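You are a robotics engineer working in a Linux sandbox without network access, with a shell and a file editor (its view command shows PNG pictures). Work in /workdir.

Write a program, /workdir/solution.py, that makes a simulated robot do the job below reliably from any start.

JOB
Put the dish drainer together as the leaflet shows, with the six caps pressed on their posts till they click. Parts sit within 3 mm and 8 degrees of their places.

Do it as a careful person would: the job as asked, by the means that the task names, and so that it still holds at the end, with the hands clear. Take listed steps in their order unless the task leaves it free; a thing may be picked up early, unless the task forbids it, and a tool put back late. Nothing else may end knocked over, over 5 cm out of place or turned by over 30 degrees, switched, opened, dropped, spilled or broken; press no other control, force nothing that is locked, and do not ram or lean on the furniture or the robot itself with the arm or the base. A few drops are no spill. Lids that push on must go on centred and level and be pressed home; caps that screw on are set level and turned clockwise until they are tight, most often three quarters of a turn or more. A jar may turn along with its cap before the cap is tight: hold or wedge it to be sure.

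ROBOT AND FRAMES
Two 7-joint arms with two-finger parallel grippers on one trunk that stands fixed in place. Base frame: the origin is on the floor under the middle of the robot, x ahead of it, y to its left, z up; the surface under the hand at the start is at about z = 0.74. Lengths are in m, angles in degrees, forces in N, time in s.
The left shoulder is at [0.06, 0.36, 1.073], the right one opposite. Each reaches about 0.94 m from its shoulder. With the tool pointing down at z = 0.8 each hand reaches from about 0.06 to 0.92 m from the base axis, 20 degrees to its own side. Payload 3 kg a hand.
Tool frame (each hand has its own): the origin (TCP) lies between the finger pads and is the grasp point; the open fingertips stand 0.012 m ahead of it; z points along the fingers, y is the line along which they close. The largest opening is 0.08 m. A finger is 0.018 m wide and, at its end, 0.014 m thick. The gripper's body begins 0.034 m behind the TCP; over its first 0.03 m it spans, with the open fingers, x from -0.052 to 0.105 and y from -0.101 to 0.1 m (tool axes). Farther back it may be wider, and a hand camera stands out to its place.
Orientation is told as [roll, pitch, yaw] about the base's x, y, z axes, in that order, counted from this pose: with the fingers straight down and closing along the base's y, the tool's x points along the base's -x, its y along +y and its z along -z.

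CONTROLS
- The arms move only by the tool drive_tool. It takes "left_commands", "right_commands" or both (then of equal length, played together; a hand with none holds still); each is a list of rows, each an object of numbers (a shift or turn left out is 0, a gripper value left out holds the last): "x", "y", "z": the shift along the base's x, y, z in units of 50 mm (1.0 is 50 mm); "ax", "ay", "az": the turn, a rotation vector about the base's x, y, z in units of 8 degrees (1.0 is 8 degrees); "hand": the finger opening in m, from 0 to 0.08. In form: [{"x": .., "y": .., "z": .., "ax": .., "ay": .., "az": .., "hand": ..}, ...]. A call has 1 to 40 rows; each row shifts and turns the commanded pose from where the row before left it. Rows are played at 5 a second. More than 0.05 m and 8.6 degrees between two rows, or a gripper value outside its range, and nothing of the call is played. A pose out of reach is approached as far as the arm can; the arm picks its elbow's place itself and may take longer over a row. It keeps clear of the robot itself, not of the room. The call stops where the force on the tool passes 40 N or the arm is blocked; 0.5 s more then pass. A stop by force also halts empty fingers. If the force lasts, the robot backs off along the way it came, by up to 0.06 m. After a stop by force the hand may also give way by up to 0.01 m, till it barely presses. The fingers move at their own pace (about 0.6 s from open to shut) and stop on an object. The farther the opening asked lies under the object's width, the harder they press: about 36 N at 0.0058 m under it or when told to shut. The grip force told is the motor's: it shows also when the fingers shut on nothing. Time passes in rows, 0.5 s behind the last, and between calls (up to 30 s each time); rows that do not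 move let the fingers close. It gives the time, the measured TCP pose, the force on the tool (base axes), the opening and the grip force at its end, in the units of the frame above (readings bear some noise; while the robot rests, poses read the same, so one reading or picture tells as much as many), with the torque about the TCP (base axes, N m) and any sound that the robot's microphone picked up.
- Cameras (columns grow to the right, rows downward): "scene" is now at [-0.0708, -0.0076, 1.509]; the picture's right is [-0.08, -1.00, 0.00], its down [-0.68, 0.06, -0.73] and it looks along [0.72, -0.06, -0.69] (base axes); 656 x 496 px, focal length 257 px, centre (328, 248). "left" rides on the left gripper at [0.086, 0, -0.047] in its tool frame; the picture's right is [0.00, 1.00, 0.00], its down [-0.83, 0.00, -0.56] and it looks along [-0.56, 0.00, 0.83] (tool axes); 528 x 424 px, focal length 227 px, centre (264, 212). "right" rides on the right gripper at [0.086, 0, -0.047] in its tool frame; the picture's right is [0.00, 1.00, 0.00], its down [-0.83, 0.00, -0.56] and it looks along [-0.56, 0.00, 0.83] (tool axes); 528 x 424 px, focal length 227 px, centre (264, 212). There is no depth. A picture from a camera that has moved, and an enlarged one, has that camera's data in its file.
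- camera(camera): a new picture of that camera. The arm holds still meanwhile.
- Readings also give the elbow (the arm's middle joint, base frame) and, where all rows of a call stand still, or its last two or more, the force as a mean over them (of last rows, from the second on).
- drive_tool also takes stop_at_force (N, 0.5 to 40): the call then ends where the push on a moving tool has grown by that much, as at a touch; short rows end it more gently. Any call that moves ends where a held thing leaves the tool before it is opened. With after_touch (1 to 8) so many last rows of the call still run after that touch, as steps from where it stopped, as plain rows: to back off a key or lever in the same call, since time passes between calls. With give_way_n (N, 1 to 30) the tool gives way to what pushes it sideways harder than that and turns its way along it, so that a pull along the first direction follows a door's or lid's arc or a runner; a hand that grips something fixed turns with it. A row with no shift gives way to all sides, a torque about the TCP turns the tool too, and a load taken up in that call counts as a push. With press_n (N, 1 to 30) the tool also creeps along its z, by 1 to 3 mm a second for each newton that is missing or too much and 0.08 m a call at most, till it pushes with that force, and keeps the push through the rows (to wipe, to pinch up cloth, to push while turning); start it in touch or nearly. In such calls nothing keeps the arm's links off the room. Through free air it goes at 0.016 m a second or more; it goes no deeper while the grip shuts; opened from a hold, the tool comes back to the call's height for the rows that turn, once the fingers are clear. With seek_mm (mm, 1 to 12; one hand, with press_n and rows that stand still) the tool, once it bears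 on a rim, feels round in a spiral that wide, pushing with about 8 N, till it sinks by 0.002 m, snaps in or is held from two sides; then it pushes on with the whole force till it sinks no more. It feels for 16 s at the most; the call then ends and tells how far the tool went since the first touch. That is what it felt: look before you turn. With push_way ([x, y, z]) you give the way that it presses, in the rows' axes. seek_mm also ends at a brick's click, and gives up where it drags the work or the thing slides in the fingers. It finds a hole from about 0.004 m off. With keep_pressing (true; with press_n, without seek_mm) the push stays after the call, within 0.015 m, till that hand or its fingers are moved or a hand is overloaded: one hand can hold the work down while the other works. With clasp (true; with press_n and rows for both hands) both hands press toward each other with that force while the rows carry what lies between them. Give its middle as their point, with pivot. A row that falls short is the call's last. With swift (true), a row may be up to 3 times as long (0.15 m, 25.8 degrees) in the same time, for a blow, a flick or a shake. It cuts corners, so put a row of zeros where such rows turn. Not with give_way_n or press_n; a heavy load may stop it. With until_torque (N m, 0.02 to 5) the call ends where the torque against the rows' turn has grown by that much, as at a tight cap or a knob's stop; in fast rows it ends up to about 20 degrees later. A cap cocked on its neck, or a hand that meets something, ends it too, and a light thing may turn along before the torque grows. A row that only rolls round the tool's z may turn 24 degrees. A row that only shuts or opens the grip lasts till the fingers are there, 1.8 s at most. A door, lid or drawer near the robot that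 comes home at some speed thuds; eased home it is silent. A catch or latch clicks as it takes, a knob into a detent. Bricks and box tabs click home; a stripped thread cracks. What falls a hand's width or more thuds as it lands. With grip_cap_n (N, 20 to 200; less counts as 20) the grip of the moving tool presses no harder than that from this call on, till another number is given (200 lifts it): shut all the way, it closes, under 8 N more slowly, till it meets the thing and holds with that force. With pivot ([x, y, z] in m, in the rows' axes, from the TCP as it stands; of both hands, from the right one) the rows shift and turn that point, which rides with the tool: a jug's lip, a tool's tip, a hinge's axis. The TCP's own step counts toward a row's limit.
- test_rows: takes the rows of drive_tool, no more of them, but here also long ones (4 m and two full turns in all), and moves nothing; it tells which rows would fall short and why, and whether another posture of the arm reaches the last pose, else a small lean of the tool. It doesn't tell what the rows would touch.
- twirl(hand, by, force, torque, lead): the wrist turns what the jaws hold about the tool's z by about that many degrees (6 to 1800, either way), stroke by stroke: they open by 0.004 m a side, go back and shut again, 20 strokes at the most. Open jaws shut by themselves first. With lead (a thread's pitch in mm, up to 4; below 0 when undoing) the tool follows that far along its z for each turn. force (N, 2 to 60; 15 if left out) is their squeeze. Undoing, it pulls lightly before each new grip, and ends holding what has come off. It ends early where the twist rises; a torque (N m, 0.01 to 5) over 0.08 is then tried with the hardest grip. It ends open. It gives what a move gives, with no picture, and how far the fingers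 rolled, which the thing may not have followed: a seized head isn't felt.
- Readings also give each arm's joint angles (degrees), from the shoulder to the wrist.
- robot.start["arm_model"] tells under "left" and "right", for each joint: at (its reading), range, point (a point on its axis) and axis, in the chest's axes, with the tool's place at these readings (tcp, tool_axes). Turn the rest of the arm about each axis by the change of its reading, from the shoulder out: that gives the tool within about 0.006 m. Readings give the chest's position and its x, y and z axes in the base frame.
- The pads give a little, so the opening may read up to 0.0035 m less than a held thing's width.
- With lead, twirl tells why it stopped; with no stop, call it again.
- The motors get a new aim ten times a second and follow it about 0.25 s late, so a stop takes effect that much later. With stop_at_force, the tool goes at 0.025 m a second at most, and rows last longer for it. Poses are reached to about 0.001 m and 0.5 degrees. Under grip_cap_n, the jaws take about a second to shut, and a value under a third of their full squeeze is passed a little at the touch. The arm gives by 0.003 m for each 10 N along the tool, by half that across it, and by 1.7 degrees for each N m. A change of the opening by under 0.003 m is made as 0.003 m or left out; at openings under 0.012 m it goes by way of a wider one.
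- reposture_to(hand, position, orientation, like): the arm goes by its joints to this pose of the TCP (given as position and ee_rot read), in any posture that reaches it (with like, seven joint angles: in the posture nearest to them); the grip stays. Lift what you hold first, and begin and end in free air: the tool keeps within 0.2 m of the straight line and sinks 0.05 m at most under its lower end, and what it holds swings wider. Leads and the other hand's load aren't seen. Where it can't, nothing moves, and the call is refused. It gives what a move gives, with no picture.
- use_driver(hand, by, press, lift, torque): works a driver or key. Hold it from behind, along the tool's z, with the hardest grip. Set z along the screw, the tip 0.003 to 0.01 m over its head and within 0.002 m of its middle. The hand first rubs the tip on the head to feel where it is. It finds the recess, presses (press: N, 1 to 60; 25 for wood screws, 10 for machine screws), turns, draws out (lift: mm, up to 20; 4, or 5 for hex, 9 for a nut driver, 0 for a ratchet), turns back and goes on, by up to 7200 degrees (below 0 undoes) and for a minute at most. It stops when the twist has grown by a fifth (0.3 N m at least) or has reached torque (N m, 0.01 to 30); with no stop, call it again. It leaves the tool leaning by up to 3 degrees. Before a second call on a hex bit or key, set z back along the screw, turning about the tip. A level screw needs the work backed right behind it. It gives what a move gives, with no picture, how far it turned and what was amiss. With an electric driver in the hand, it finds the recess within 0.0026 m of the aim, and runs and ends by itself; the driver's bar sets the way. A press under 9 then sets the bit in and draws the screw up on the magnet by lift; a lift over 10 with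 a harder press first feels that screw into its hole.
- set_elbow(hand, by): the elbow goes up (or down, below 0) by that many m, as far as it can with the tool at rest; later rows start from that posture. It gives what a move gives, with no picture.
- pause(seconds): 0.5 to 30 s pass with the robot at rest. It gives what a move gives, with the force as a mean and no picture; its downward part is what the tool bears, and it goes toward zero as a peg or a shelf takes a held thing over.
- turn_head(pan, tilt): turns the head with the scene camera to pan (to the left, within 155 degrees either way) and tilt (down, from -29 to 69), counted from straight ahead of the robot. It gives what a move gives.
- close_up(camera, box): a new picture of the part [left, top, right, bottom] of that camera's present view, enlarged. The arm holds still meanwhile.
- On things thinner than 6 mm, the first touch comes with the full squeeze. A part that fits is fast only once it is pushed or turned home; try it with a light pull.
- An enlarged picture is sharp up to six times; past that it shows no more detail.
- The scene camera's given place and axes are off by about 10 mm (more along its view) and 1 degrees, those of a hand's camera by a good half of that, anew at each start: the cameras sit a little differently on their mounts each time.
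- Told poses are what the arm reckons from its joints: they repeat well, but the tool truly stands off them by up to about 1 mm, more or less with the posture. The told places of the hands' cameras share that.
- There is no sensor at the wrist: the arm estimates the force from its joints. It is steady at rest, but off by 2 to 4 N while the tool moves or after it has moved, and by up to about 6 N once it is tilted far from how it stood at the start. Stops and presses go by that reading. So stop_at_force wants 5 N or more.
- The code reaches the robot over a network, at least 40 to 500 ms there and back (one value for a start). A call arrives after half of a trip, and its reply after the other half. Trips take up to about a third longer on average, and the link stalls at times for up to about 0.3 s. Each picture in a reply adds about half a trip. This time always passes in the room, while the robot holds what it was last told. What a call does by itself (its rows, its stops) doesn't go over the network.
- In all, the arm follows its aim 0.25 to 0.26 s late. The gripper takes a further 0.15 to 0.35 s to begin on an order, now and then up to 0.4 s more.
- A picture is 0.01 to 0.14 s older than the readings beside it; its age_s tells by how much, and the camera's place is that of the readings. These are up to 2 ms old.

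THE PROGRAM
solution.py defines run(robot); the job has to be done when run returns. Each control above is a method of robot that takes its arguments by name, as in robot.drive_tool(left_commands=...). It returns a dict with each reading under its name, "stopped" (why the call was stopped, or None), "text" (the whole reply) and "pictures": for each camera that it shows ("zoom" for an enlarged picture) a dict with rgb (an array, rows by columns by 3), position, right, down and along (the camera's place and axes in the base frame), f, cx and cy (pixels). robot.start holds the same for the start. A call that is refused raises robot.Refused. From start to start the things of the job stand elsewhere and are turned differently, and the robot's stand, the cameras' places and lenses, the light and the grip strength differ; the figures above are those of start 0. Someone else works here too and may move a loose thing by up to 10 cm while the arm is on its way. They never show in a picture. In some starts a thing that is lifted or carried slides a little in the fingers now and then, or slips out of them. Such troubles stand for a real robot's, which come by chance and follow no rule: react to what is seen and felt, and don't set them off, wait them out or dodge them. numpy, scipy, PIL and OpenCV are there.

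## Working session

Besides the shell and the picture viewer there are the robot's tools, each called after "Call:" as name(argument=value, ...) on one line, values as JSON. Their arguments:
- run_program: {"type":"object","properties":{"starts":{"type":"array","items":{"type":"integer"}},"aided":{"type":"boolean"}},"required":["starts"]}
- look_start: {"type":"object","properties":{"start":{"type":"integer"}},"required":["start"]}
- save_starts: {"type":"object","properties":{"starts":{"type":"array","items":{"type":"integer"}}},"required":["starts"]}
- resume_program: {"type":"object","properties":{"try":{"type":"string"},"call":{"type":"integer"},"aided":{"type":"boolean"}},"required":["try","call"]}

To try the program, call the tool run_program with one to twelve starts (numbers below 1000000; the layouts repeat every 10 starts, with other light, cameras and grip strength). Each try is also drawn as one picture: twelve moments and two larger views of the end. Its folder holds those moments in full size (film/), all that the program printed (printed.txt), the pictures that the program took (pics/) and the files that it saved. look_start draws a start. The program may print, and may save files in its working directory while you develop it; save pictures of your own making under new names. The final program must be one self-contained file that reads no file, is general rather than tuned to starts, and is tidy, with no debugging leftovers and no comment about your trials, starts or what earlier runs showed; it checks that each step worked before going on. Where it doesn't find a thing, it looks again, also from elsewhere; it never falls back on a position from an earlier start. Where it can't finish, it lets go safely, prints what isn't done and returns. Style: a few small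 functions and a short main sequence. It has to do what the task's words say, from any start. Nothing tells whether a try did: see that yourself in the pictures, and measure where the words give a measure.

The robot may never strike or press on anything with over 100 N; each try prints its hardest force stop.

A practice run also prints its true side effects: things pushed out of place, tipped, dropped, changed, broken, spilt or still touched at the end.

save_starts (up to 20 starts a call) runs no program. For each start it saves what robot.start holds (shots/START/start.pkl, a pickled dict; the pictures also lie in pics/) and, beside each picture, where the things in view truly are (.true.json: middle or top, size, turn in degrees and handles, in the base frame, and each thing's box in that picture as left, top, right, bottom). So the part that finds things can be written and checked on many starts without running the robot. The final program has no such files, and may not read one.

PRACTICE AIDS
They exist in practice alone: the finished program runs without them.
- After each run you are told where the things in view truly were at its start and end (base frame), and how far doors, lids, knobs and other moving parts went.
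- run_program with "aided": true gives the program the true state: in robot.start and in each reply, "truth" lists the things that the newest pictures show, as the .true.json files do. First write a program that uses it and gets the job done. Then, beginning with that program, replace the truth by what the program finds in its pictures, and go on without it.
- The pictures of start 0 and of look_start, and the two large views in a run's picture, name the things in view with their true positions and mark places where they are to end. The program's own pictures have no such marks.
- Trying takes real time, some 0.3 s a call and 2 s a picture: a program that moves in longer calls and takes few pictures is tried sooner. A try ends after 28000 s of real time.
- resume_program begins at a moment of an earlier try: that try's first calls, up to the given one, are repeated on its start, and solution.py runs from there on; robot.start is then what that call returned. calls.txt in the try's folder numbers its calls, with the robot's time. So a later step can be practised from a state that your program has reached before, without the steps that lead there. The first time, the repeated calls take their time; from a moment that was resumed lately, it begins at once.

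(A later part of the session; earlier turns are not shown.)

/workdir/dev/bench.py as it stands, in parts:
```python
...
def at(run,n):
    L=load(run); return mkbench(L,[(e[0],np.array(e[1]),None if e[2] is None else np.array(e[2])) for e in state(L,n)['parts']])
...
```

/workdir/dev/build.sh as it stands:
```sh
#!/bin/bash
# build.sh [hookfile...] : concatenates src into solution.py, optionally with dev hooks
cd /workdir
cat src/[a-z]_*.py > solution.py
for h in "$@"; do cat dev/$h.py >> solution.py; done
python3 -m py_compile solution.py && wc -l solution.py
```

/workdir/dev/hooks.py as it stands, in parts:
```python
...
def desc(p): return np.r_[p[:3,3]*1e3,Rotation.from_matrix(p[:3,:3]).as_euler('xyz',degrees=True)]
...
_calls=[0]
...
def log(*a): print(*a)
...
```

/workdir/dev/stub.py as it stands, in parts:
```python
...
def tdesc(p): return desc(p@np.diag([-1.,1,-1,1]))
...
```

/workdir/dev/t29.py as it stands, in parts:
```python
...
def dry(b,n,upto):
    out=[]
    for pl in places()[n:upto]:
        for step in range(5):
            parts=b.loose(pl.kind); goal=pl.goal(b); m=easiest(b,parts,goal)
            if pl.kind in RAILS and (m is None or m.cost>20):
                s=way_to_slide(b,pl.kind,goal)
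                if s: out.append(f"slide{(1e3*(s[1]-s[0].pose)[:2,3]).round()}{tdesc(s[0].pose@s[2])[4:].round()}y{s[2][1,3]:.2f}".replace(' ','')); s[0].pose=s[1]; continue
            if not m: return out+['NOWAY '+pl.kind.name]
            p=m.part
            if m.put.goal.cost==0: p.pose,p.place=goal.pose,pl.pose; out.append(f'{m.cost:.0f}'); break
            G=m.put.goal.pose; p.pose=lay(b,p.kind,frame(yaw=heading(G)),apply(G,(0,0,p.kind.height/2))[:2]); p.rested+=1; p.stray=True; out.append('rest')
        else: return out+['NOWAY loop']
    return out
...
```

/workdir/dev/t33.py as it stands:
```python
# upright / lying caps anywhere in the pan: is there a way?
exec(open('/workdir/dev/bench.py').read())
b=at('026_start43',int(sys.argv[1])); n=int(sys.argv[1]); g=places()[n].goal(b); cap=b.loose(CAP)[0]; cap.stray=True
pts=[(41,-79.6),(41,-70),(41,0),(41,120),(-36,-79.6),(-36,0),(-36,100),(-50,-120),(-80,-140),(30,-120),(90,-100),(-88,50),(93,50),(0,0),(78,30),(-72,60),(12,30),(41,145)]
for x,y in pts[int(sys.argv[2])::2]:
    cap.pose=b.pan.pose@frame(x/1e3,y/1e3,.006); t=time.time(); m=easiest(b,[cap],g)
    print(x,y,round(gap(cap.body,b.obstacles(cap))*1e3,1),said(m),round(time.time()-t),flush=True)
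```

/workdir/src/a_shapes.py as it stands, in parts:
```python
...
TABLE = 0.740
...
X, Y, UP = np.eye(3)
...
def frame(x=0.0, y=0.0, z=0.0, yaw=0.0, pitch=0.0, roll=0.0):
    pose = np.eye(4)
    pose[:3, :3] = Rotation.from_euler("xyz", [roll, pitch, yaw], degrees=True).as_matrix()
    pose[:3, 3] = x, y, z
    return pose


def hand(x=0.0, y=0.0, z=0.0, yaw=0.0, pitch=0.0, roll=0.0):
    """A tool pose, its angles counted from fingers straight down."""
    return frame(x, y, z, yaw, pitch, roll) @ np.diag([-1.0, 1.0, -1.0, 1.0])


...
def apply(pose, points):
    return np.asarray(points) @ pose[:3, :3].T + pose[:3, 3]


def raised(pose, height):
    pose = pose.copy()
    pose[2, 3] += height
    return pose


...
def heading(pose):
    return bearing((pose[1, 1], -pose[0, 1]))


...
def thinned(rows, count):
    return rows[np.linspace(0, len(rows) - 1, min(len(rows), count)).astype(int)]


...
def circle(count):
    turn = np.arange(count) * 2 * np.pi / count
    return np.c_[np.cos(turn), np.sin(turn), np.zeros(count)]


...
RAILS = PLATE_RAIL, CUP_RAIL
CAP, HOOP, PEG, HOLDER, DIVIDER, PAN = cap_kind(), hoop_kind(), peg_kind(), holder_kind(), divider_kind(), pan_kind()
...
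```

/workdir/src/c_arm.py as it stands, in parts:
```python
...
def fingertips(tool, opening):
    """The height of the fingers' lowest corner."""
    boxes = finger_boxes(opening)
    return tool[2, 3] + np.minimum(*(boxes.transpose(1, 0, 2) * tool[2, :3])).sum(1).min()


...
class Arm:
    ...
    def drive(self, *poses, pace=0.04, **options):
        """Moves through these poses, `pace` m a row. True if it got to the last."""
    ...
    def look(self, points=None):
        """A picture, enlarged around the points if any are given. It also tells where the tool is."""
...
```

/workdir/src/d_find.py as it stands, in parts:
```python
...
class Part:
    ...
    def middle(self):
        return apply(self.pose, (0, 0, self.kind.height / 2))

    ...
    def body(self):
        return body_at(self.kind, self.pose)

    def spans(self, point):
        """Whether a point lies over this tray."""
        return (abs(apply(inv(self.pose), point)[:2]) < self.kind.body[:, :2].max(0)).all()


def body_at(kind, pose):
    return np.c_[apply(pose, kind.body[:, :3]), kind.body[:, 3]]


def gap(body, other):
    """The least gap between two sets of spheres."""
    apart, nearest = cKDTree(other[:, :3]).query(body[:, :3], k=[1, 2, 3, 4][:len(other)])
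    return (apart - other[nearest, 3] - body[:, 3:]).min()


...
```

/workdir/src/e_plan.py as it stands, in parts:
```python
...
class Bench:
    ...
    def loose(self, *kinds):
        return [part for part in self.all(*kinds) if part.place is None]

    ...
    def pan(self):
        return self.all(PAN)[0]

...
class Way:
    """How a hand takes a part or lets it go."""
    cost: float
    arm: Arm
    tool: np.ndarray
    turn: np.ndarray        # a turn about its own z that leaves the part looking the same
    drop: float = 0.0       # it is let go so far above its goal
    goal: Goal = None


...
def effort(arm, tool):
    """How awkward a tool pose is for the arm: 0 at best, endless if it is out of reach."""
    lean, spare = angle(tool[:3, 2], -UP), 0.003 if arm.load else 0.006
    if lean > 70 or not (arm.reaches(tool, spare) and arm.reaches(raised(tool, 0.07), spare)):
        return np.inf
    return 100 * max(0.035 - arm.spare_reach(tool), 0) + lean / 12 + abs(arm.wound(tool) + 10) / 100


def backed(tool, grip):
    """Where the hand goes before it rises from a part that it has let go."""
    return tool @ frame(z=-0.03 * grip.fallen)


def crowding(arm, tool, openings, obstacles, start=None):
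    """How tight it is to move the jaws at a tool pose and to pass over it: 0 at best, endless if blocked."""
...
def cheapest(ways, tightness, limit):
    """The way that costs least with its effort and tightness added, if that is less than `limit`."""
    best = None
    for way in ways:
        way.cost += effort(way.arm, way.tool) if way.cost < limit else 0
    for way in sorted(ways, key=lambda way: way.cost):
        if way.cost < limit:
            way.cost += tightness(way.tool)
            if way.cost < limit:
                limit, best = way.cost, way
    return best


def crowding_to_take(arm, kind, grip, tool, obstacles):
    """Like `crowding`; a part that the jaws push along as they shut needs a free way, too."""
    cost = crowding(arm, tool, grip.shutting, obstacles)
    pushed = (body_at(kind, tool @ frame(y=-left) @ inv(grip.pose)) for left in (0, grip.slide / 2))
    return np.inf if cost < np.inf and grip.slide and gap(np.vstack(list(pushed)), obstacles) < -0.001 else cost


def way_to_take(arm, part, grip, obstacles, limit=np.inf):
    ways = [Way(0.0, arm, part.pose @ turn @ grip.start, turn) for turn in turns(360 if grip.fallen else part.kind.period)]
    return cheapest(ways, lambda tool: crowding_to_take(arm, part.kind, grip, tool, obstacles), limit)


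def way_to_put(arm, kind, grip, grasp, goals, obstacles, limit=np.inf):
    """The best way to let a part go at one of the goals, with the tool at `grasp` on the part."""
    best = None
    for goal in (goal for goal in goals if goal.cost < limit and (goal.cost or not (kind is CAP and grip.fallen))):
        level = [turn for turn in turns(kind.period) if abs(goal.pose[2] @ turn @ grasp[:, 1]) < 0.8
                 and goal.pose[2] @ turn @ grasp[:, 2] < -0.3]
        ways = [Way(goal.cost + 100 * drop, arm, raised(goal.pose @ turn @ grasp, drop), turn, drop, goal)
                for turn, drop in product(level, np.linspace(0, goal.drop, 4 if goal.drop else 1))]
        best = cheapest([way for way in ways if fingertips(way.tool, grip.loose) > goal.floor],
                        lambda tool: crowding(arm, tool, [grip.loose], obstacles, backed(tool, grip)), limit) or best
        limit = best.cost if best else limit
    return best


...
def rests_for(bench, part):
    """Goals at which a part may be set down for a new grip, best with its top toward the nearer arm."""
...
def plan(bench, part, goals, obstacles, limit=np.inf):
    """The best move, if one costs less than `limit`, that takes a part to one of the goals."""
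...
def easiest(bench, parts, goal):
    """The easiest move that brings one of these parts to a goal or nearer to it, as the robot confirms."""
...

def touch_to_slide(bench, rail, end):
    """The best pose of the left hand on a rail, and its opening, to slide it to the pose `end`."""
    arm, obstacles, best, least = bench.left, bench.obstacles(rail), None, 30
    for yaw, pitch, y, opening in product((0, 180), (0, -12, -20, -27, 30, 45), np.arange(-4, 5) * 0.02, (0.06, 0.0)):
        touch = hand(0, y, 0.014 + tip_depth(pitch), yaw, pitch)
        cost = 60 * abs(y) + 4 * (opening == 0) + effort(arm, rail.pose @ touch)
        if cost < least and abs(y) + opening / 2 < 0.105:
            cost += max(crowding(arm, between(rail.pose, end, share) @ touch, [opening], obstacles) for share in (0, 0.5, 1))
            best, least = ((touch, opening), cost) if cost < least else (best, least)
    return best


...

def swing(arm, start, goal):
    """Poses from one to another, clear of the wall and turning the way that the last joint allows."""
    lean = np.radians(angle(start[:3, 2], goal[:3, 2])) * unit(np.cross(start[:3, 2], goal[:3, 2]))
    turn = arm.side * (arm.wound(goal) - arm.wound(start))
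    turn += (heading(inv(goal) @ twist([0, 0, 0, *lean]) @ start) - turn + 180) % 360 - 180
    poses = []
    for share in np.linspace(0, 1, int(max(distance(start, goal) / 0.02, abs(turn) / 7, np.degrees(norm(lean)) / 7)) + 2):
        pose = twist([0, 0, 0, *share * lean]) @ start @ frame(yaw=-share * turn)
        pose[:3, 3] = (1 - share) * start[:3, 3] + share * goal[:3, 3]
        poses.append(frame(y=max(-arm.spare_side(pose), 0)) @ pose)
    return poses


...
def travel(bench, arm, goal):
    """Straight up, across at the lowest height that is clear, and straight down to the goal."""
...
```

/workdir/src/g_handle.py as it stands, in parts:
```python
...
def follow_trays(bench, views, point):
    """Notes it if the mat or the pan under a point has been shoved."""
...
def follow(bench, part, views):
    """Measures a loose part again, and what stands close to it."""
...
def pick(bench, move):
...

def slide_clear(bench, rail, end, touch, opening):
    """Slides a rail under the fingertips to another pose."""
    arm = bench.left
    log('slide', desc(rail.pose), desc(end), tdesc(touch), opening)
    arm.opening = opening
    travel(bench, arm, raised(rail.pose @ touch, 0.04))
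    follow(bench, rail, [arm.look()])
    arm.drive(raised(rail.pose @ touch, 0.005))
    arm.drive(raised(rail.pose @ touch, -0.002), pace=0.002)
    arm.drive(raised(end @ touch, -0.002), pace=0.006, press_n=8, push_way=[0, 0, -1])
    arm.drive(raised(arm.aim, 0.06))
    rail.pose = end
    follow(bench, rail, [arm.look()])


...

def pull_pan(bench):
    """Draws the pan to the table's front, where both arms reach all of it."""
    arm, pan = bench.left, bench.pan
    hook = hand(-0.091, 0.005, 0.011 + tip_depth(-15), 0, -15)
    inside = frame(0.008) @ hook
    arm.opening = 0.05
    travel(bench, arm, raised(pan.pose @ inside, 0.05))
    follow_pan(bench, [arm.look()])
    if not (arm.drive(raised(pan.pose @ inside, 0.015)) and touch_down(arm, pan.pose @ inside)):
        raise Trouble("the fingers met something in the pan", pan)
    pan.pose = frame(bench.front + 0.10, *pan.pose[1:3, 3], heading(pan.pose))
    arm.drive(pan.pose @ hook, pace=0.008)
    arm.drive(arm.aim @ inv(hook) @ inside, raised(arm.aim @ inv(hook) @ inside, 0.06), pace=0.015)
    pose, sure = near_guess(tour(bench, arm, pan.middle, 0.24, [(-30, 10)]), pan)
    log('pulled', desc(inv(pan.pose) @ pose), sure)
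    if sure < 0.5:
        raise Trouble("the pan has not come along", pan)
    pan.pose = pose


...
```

```bash
cd /workdir; python3 - <<'E'
def sub(f,a,b,n=1):
    s=open(f).read(); assert s.count(a)>=1,(f,a); open(f,'w').write(s.replace(a,b) if n==0 else s.replace(a,b,n))
s=open('src/e_plan.py').read()
i=s.index('def touch_to_slide'); j=s.index('def swing')
s=s[:i]+'''def way_to_touch(bench, part, shift, obstacles):
    """The best way to put a fingertip on the top of a part and to slide it by `shift`."""
    tops = part.body[:, :3] + np.outer(part.body[:, 3], UP)
    tips = [(0.0, 0.0)] + [(opening, side * y) for opening, y in ((0.0, 0.013), (0.05, 0.024)) for side in (-1, 1)]
    edges = [(0, -0.009), (0, 0), (0, 0.009), (15, -0.009), (35, -0.009), (-15, 0.009), (-26, 0.009)]
    ways = []
    for top, yaw, (pitch, x) in product(thinned(tops[tops[:, 2] > tops[:, 2].max() - 0.002], 7), range(0, 360, 15), edges):
        tool = hand(*top, heading(part.pose) + yaw, pitch)
        for opening, y in tips:
            cost = 100 * (norm(top - part.middle) + abs(x)) + 3 * (y != 0) + 100 * opening
            ways += [Way(cost, arm, tool @ frame(-x, -y, -0.012), opening=opening) for arm in bench.arms if norm(top - arm.shoulder) < 0.95]
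    return cheapest(ways, lambda way: sum(crowding(way.arm, frame(*share * shift) @ way.tool, [way.opening], obstacles) / 2
                                          for share in (0, 0.5, 1)) + effort(way.arm, frame(*shift) @ way.tool), 60)


def way_to_slide(bench, part, goal, limit):
    """A shift of a part to a roomier spot, from where it is brought on for less than `limit`, and the way to touch it."""
    obstacles, shifts = bench.obstacles(part), []
    around = cKDTree(obstacles[obstacles[:, 2] > TABLE + 0.015, :2])
    for way, length in product(apply(frame(yaw=heading(part.pose)), circle(12)), (0.015, 0.025, 0.035, 0.05, 0.07, 0.09, 0.11)):
        swept = np.vstack([part.body + (*share * length * way, 0) for share in np.linspace(0, 1, int(length / 0.008) + 2)])
        if gap(swept, obstacles) > min(gap(part.body, obstacles), 0.002) - 0.0015:
            room = min(around.query(part.body[:, :2] + length * way[:2])[0].min(), 0.11)
            shifts.append((0.3 * length + 0.1 * length * way[0] - room, length * way))
    for _, shift in sorted(shifts, key=lambda entry: entry[0])[:8 if part.kind is CAP else 30]:
        slid = replace(part, pose=frame(*shift) @ part.pose)
        if plan(bench, slid, [goal] + rests_for(bench, part) * part.stray, obstacles, limit):
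            way = way_to_touch(bench, part, shift, obstacles)
            if way:
                return part, shift, way
    return None


'''+s[j:]
open('src/e_plan.py','w').write(s)
sub('src/e_plan.py','''    turn: np.ndarray        # a turn about its own z that leaves the part looking the same
    drop: float = 0.0       # it is let go so far above its goal
    goal: Goal = None
''','''    turn: np.ndarray = None     # a turn about its own z that leaves the part looking the same
    drop: float = 0.0           # it is let go so far above its goal
    goal: Goal = None
    opening: float = 0.0        # of the fingers that slide it
''')
sub('src/e_plan.py','"""How a hand takes a part or lets it go."""','"""How a hand takes a part, slides it or lets it go."""')
sub('src/e_plan.py','way.cost += tightness(way.tool)','way.cost += tightness(way)')
sub('src/e_plan.py','lambda tool: crowding_to_take(arm, part.kind, grip, tool, obstacles)','lambda way: crowding_to_take(arm, part, grip, way.tool, obstacles)')
sub('src/e_plan.py','lambda tool: crowding(arm, tool, [grip.loose], obstacles, backed(tool, grip))','lambda way: crowding(arm, way.tool, [grip.loose], obstacles, backed(way.tool, grip))')
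s=open('src/e_plan.py').read()
i=s.index('def crowding_to_take'); j=s.index('def way_to_take')
s=s[:i]+'''def crowding_to_take(arm, part, grip, tool, obstacles):
    """Like `crowding`; the part needs a free way, too, as the jaws push it along and as it rises."""
    cost = crowding(arm, tool, grip.shutting, obstacles)
    if cost < np.inf and (grip.slide or part.stray):
        tools = [tool @ frame(y=-grip.slide / 2), *(raised(tool, height) for height in (0, 0.012, 0.024, 0.036))]
        passed = np.vstack([body_at(part.kind, pose @ inv(grip.pose)) for pose in tools])
        if gap(passed, obstacles) < min(gap(part.body, obstacles), 0) - (0.001 if grip.slide else 0.003):
            return np.inf
    return cost


'''+s[j:]
open('src/e_plan.py','w').write(s)
sub('src/g_handle.py','crowding_to_take(arm, part.kind, grip','crowding_to_take(arm, part, grip')
s=open('src/g_handle.py').read()
i=s.index('def slide_clear'); j=s.index('def pull_pan')
s=s[:i]+'''def slide(bench, part, shift, way):
    """Slides a part along under a fingertip."""
    arm, touch = way.arm, inv(part.pose) @ way.tool
    log('slide', part.kind.name, desc(part.pose), shift * 1e3, arm.name, tdesc(way.tool), way.opening, round(way.cost, 1), 'call', _calls[0])
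    arm.opening = way.opening
    travel(bench, arm, raised(way.tool, 0.04))
    follow(bench, part, [arm.look()])
    tool = frame(*(part.pose @ touch - way.tool)[:3, 3]) @ way.tool
    arm.drive(raised(tool, 0.005))
    arm.drive(raised(tool, -0.002), pace=0.002)
    arm.drive(raised(frame(*shift) @ tool, -0.002), pace=0.006, press_n=8, push_way=[0, 0, -1])
    arm.drive(raised(arm.aim, 0.06))
    part.pose, part.checked = frame(*shift) @ part.pose, False
    follow(bench, part, [arm.look()])


def fetch(bench, place):
    """Takes up a part for this place or slides one to where it can be taken; false if none can be got at.

    A part that lies on the drainer comes first, one that has often given trouble last.
    """
    goal, ranks = place.goal(bench), ([], [], [])
    for part in sorted(bench.loose(place.kind), key=lambda part: part.middle[0]):
        if part.failures < 9:
            ranks[2 if part.failures > 3 else 1 - bench.pan.spans(part.middle)].append(part)
    for parts in ranks:
        move = easiest(bench, parts, goal)
        if move is None or (place.kind in RAILS and move.cost > 20):
            free_standing = (part for part in parts if part.stray or part.kind.hidden < 0)
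            for way in filter(None, (way_to_slide(bench, part, goal, move.cost - 5 if move else 99) for part in free_standing)):
                slide(bench, *way)
                return True
        if move:
            log(place.kind.name, move.take.arm.name, 'call', _calls[0], 'cost', round(move.cost, 1), move.put.goal.cost, tdesc(move.take.tool), move.grip.opening, move.grip.slide, 'put', tdesc(move.put.tool))
            pick(bench, move)
            return True
    log('NO WAY', place.kind.name)
    return False


'''+s[j:]
open('src/g_handle.py','w').write(s)
s=open('dev/t29.py').read()
i=s.index("            if pl.kind in RAILS and"); j=s.index("            if not m: return")
s=s[:i]+'''            if m is None or (pl.kind in RAILS and m.cost>20):
                s=next(filter(None,(way_to_slide(b,p,goal,m.cost-5 if m else 99) for p in sorted(parts,key=lambda p:p.middle[0]))),None)
                if s: out.append(f"slide{(1e3*s[1][:2]).round()}{(1e3*(s[2].tool[:2,3]-s[0].middle[:2])).round()}{tdesc(s[2].tool)[4:].round()}o{s[2].opening}".replace(' ','')); s[0].pose=frame(*s[1])@s[0].pose; continue
'''+s[j:]
open('dev/t29.py','w').write(s)
sub('dev/t33.py',"round(time.time()-t),flush=True)","""round(time.time()-t),flush=True)
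    if not m:
        t=time.time(); s=way_to_slide(b,cap,g,99); print('    slide',s and ((s[1]*1e3).round(),(tdesc(s[2].tool)-np.r_[cap.middle*1e3,0,0,0]).round(),s[2].opening,round(s[2].cost,1)),round(time.time()-t),flush=True)""")
E
python3 - <<'E'
exec(open('/workdir/dev/stub.py').read())
for pitch,x in [(15, -0.009), (35, -0.009), (-15, 0.009), (-26, 0.009)]:
    t=hand(0,0,0,0,pitch)@frame(-x,0,-.012); print(pitch,round(fingertips(t,0)*1e3,2))
E
(timeout 500 python3 dev/t33.py 4 1 > /tmp/a.txt 2>&1 &) ; timeout 500 python3 dev/t29.py rail 20 1; cat /tmp/a.txt
```

```text
15 0.0
35 0.0
-15 0.0
-26 -0.0
48 1 cup rail [701. 441.   1.] 8 slide[-44.24.][4.35.][0.1.]o0.0 1 3s
35 1 plate rail [689. 401.  -3.] slide[-23.45.][-9.-90.][0.-18.]o0.0 2 slide[-29.19.][6.35.][0.-3.]o0.0 6 4s
48 1 cup rail [666. 438.   1.] 8 4 1s
48 1 cup rail [661. 444.   1.] 8 1 0s
40 0 plate rail [653. 262.   4.] slide[15.32.][1.35.][0.-11.]o0.0 3 8 slide[-31.17.][-5.35.][0.-13.]o0.0 2 7s
44 2 cup rail [721. 262.  -6.] slide[-40.29.][8.34.][0.-21.]o0.0 1 2s
35 0 plate rail [663. 445.  -4.] 2 9 slide[-29.19.][6.35.][0.-3.]o0.0 6 2s
42 0 plate rail [681. 349.  -4.] slide[15.-1.][-2.35.][0.-4.]o0.0 3 8 slide[-50.0.][-4.35.][0.-15.]o0.0 4 8s
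41 1 plate rail [669. 207.  -4.] 1 slide[-50.0.][-4.35.][0.-15.]o0.0 3 4s
43 2 cup rail [694. 365.  -4.] 5 0s
41 1 plate rail [689. 200.  -1.] slide[1.35.][5.35.][0.-16.]o0.0 7 slide[-50.0.][-4.35.][0.-15.]o0.0 3 6s
40 1 cup rail [760. 282.   1.] 8 slide[-70.-1.][-13.37.][0.-14.]o0.0 4 4s
48 1 plate rail [645. 437.   1.] 1 slide[-50.-1.][-4.35.][0.1.]o0.0 17 4s
57 0 plate rail [657. 410.  -5.] slide[15.-1.][7.34.][0.-5.]o0.0 2 7 slide[-35.1.][-3.35.][0.-2.]o0.0 4 7s
40 0 plate rail [602. 286.  -1.] 4 slide[13.7.][4.35.][0.-16.]o0.0 9 slide[-31.17.][-5.35.][0.-13.]o0.0 2 6s
42 0 plate rail [668. 348.  -2.] slide[-15.1.][-2.35.][0.-2.]o0.0 4 4 slide[-50.0.][-4.35.][0.-15.]o0.0 4 5s
36 0 plate rail [664. 302.   3.] slide[16.31.][-6.35.][0.-12.]o0.0 5 6 slide[-50.-0.][-13.37.][0.-15.]o0.0 slide[-13.22.][4.35.][0.-15.]o0.0 1 10s
35 2 cup rail [759. 425.  -7.] slide[-50.6.][-8.36.][0.-7.]o0.0 11 3s
36 1 cup rail [713. 305.  -2.] slide[-13.22.][4.35.][0.-15.]o0.0 5 slide[-42.27.][5.35.][0.-17.]o0.0 1 6s
36 2 cup rail [719. 336.  -0.] slide[-35.0.][4.35.][0.-15.]o0.0 15 3s
41 -70 9.5 None 27
    slide (array([-0., 15.,  0.]), array([ 0.,  0., 21.,  0.,  0.,  0.]), 0.0, np.float64(4.2)) 21
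41 120 22.9 left c9.7 take5.8 rest0.0 [ 685.  159.  761.   -0.    0. -180.] put [644. 181. 801.   0.   0. -90.] drop0.000 o0.025 s0.000 7
-36 0 24.7 left c2.2 take0.4 rest0.0 [609.  39. 761.   0.  -0.   0.] put [644. 181. 801.   0.   0. -90.] drop0.000 o0.032 s0.000 1
-50 -120 23.0 left c7.1 take3.3 rest0.0 [596. -81. 761.   0.   0. -15.] put [644. 181. 801.   0.   0. -90.] drop0.000 o0.025 s0.000 17
30 -120 17.6 left c3.7 take1.9 rest0.0 [676. -81. 761.   0.   0. -90.] put [644. 181. 801.   0.   0. -90.] drop0.000 o0.032 s0.000 2
```

```bash
cd /workdir; pkill -f t33.py; python3 - <<'E'
def sub(f,a,b,n=1):
    s=open(f).read(); assert s.count(a)>=1,(f,a); open(f,'w').write(s.replace(a,b) if n==0 else s.replace(a,b,n))
sub('src/e_plan.py','''    tops = part.body[:, :3] + np.outer(part.body[:, 3], UP)
''','''    tops = part.body[:, :3] + np.outer(part.body[:, 3], UP)
    tops = tops[tops[:, 2] > tops[:, 2].max() - 0.002]
''')
sub('src/e_plan.py','product(thinned(tops[tops[:, 2] > tops[:, 2].max() - 0.002], 7), range','product(thinned(tops[np.argsort(norm(tops - part.middle, axis=1))], 9), range')
sub('src/e_plan.py','''    for _, shift in sorted(shifts, key=lambda entry: entry[0])[:8 if part.kind is CAP else 30]:
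        slid = replace(part, pose=frame(*shift) @ part.pose)
        if plan(bench, slid, [goal] + rests_for(bench, part) * part.stray, obstacles, limit):
            way = way_to_touch(bench, part, shift, obstacles)
            if way:
                return part, shift, way
''','''    shifts = [shift for _, shift in sorted(shifts, key=lambda entry: entry[0])[:8 if part.kind is CAP else 30]]
    goals = [goal] + rests_for(bench, part) * part.stray
    for most, shift in product((5, limit), shifts):
        if plan(bench, replace(part, pose=frame(*shift) @ part.pose), goals, obstacles, most):
            way = way_to_touch(bench, part, shift, obstacles)
            if way:
                return part, shift, way
''')
E
(timeout 560 python3 dev/t33.py 4 0 > /tmp/a.txt 2>&1 &) ; timeout 560 python3 dev/t29.py rail 90 1 > /tmp/r1.txt; wc -l /tmp/r1.txt; head -12 /tmp/r1.txt; grep NOWAY /tmp/r1.txt; cat /tmp/a.txt
```

```text
90 /tmp/r1.txt
48 1 cup rail [701. 441.   1.] 8 slide[-44.24.][-4.-0.][0.1.]o0.0 1 3s
35 1 plate rail [689. 401.  -3.] slide[-23.45.][-9.-90.][0.-18.]o0.0 2 slide[-35.2.][-13.1.][0.-3.]o0.0 5 6s
48 1 cup rail [666. 438.   1.] 8 4 1s
48 1 cup rail [661. 444.   1.] 8 1 0s
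40 0 plate rail [653. 262.   4.] slide[15.32.][-4.-0.][0.-11.]o0.0 3 8 slide[-31.17.][-4.-0.][0.-28.]o0.0 2 9s
44 2 cup rail [721. 262.  -6.] slide[-40.29.][-4.0.][0.-21.]o0.0 1 3s
35 0 plate rail [663. 445.  -4.] 2 9 slide[-35.2.][-13.1.][0.-3.]o0.0 5 4s
42 0 plate rail [681. 349.  -4.] slide[15.-1.][-4.0.][0.-4.]o0.0 3 8 slide[-50.0.][-13.2.][0.-15.]o0.0 4 8s
41 1 plate rail [669. 207.  -4.] 1 slide[-50.0.][-13.2.][0.-15.]o0.0 3 4s
43 2 cup rail [694. 365.  -4.] 5 0s
41 1 plate rail [689. 200.  -1.] slide[-17.31.][-4.0.][0.-16.]o0.0 1 slide[-50.0.][-13.2.][0.-15.]o0.0 3 8s
40 1 cup rail [760. 282.   1.] 8 slide[-70.-1.][-8.-27.][-26.-29.]o0.0 4 25s
43 0 plate rail [756. 344.   0.] 6 NOWAY plate rail 1s
41 -79.6 -0.0 None 24
    slide (array([-0., 50.,  0.]), array([-0., 13., 21.,  0.,  0.,  0.]), 0.0, np.float64(5.5)) 13
41 0 25.5 left c2.2 take0.4 rest0.0 [686.  39. 761.   0.  -0.   0.] put [644. 181. 801.   0.   0. -90.] drop0.000 o0.032 s0.000 1
-36 -79.6 12.8 left c4.9 take2.7 rest0.0 [610. -41. 762.   0.  -6.   0.] put [644. 181. 802.   0.  -6. -90.] drop0.000 o0.032 s0.000 2
-36 100 24.6 left c2.2 take0.3 rest0.0 [609. 139. 761.   0.  -0.   0.] put [644. 181. 801.   0.   0. -90.] drop0.000 o0.032 s0.000 1
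-80 -140 5.5 None 32
    slide (array([17., 30.,  0.]), array([ 8.,  5., 21.,  0.,  0., 30.]), 0.0, np.float64(3.6)) 6
90 -100 -1.0 None 15
    slide (array([  0., -15.,   0.]), array([ 0.,  0., 21.,  0.,  0.,  0.]), 0.0, np.float64(9.3)) 23
93 50 -3.7 None 15
    slide None 106
78 30 9.4 None 16
    slide None 108
12 30 10.3 None 24
    slide (array([25.,  0.,  0.]), array([ 9.,  0., 21.,  0.,  0.,  0.]), 0.0, np.float64(13.8)) 8
```

```bash
cd /workdir; cat dev/slip.py dev/resume.py; for r in 42 46 48; do grep -E -B3 -A3 "slipped|did not get where" runs/026_start$r/log.txt | grep -E "STOP|SOUND|TROUBLE|relocate" | head -14 | cut -c1-220; done
```

```text
# ---- dev only: emulated drops (the fingers open in mid carry)
_rng=[None]; _picks={}; _due=[False]; _SL={}
_pick=pick
def pick(bench,move):
    if _rng[0] is None:
        _rng[0]=r=np.random.default_rng(int(abs(sum(bench.left.robot.start['left_position']))*1e5)+_SEED)
        for k,(n,p) in _WHICH.items():
            if r.random()<p: _SL[k]=int(r.integers(n))
        log('SLIPS',_SL)
    _pick(bench,move); k=move.part.kind.name; _picks[k]=_picks.get(k,-1)+1
    _due[0]=_SL.get(k)==_picks[k]
_drive=Arm.drive
def _dr(s,*poses,**o):
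    if _due[0] and s.load and len(poses)>4:
        _due[0]=False; k=max(1,int(len(poses)*_rng[0].uniform(.1,.45)))
        _drive(s,*poses[:k]); s.opening=min(s.width+.014,.08); _drive(s,*poses[k:k+2],pace=.02); s.fingers(0.0)
        log('EMULATED DROP',s.load.kind.name,desc(s.pose@s.hold)); return False
    return _drive(s,*poses,**o)
Arm.drive=_dr
_SEED=0
_WHICH={'plate rail':(2,.3),'cup rail':(1,.2),'cap':(6,.8),'hoop':(6,1),'peg':(3,.9),'holder':(1,.4),'divider':(1,.5)}
# resume.py RUN n : writes dev/state.py (a hook) for the checkpoint with n parts mounted
exec(open('/workdir/dev/bench.py').read())
L=load(sys.argv[1]); s=dict(state(L,int(sys.argv[2])))
if 'fixed' not in s: b=mkbench(L); s.update(fixed=b.fixed.round(4).tolist(),front=float(b.front))
open('/workdir/dev/state.py','w').write('_RESUME='+repr(s)+'\n'); print('call',s['call'])
   call 301 t 715.8 STOP stopped in row 4 (right hand): the held thing left the tool; the commanded pose is now the measured one
TROUBLE the right arm did not get where it was sent call 301
  relocate hoop [101, 102, 103, 104] [ 727.11 -336.44  714.01    0.5     1.33   79.1 ] [ 776.02 -381.67  749.85   89.47    0.14 -106.09] 0.67
   call 67 t 202.8 STOP stopped in row 8 (left hand): the held thing left the tool; the commanded pose is now the measured one
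   call 67 SOUND thud
TROUBLE the left arm did not get where it was sent call 67
  relocate plate rail [27, 28, 29, 30] [695.7  287.09 753.    -0.15  -0.2  158.2 ] [690.83 301.11 745.15  -0.09  -2.31 -11.73] 1.09
   call 114 t 317.2 STOP stopped in row 4 (left hand): the held thing left the tool; the commanded pose is now the measured one
TROUBLE the left arm did not get where it was sent call 114
  relocate plate rail [43, 44, 45, 46] [689.04 300.86 753.    -0.06   0.3  168.25] [690.89 292.12 749.86   1.96   1.55 168.86] 1.03
   call 209 t 586.2 STOP stopped in row 15 (right hand): the held thing left the tool; the commanded pose is now the measured one
TROUBLE the right arm did not get where it was sent call 209
  relocate cap [76, 77, 78, 79] [694.58 -53.34 755.     0.38   0.22  28.52] [689.6  -84.69 749.14  -0.02  -1.17 -19.8 ] 0.91
   call 3585 t 9014.3 STOP stopped in row 20 (right hand): the held thing left the tool; the commanded pose is now the measured one
TROUBLE the right arm did not get where it was sent call 3585
  relocate hoop [1366, 1367, 1368, 1369] [716.99 -96.88 717.     0.    -0.22  16.62] [ 723.77 -123.89  767.14  -99.37  -14.86 -151.46] 0.58
   call 3617 t 9085.7 STOP stopped in row 22 (right hand): the held thing left the tool; the commanded pose is now the measured one
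   call 153 t 353.0 STOP stopped in row 6 (right hand): the held thing left the tool; the commanded pose is now the measured one
TROUBLE the right arm did not get where it was sent call 153
  relocate cap [53, 54, 55, 56] [ 674.6  -159.6   752.     -0.28   -0.36  -50.69] [ 660.81 -158.54  760.62 -178.2     0.47  -62.23] 0.92
   call 515 t 1039.3 STOP stopped in row 4 (left hand): the held thing left the tool; the commanded pose is now the measured one
TROUBLE the left arm did not get where it was sent call 515
  relocate peg [168, 169, 170, 171] [782.11 345.61 703.5   -0.3   -0.22 -29.8 ] [781.79 348.34 754.52  19.96  13.26 -61.76] 0.59
   call 561 t 1146.3 STOP stopped in row 4 (left hand): the held thing left the tool; the commanded pose is now the measured one
TROUBLE the left arm did not get where it was sent call 561
  relocate peg [184, 185, 186, 187] [780.64 445.63 703.5   -0.    -0.53  44.7 ] [780.63 447.06 745.11   0.06   0.07   2.37] 0.64
```

```bash
cd /workdir
sed -i 's/uniform(.1,.45)/uniform(*_SPAN)/' dev/slip.py; cat >> dev/slip.py <<'E'
_SPAN=(.6,.97)
_WHICH={'plate rail':(2,.25),'cup rail':(1,.2),'cap':(6,1),'hoop':(6,.8),'peg':(3,.7),'holder':(1,.3),'divider':(1,.4)}
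E
dev/build.sh hooks slip; rm -rf src_027; cp -r src src_027
```

```text
1966 solution.py
```

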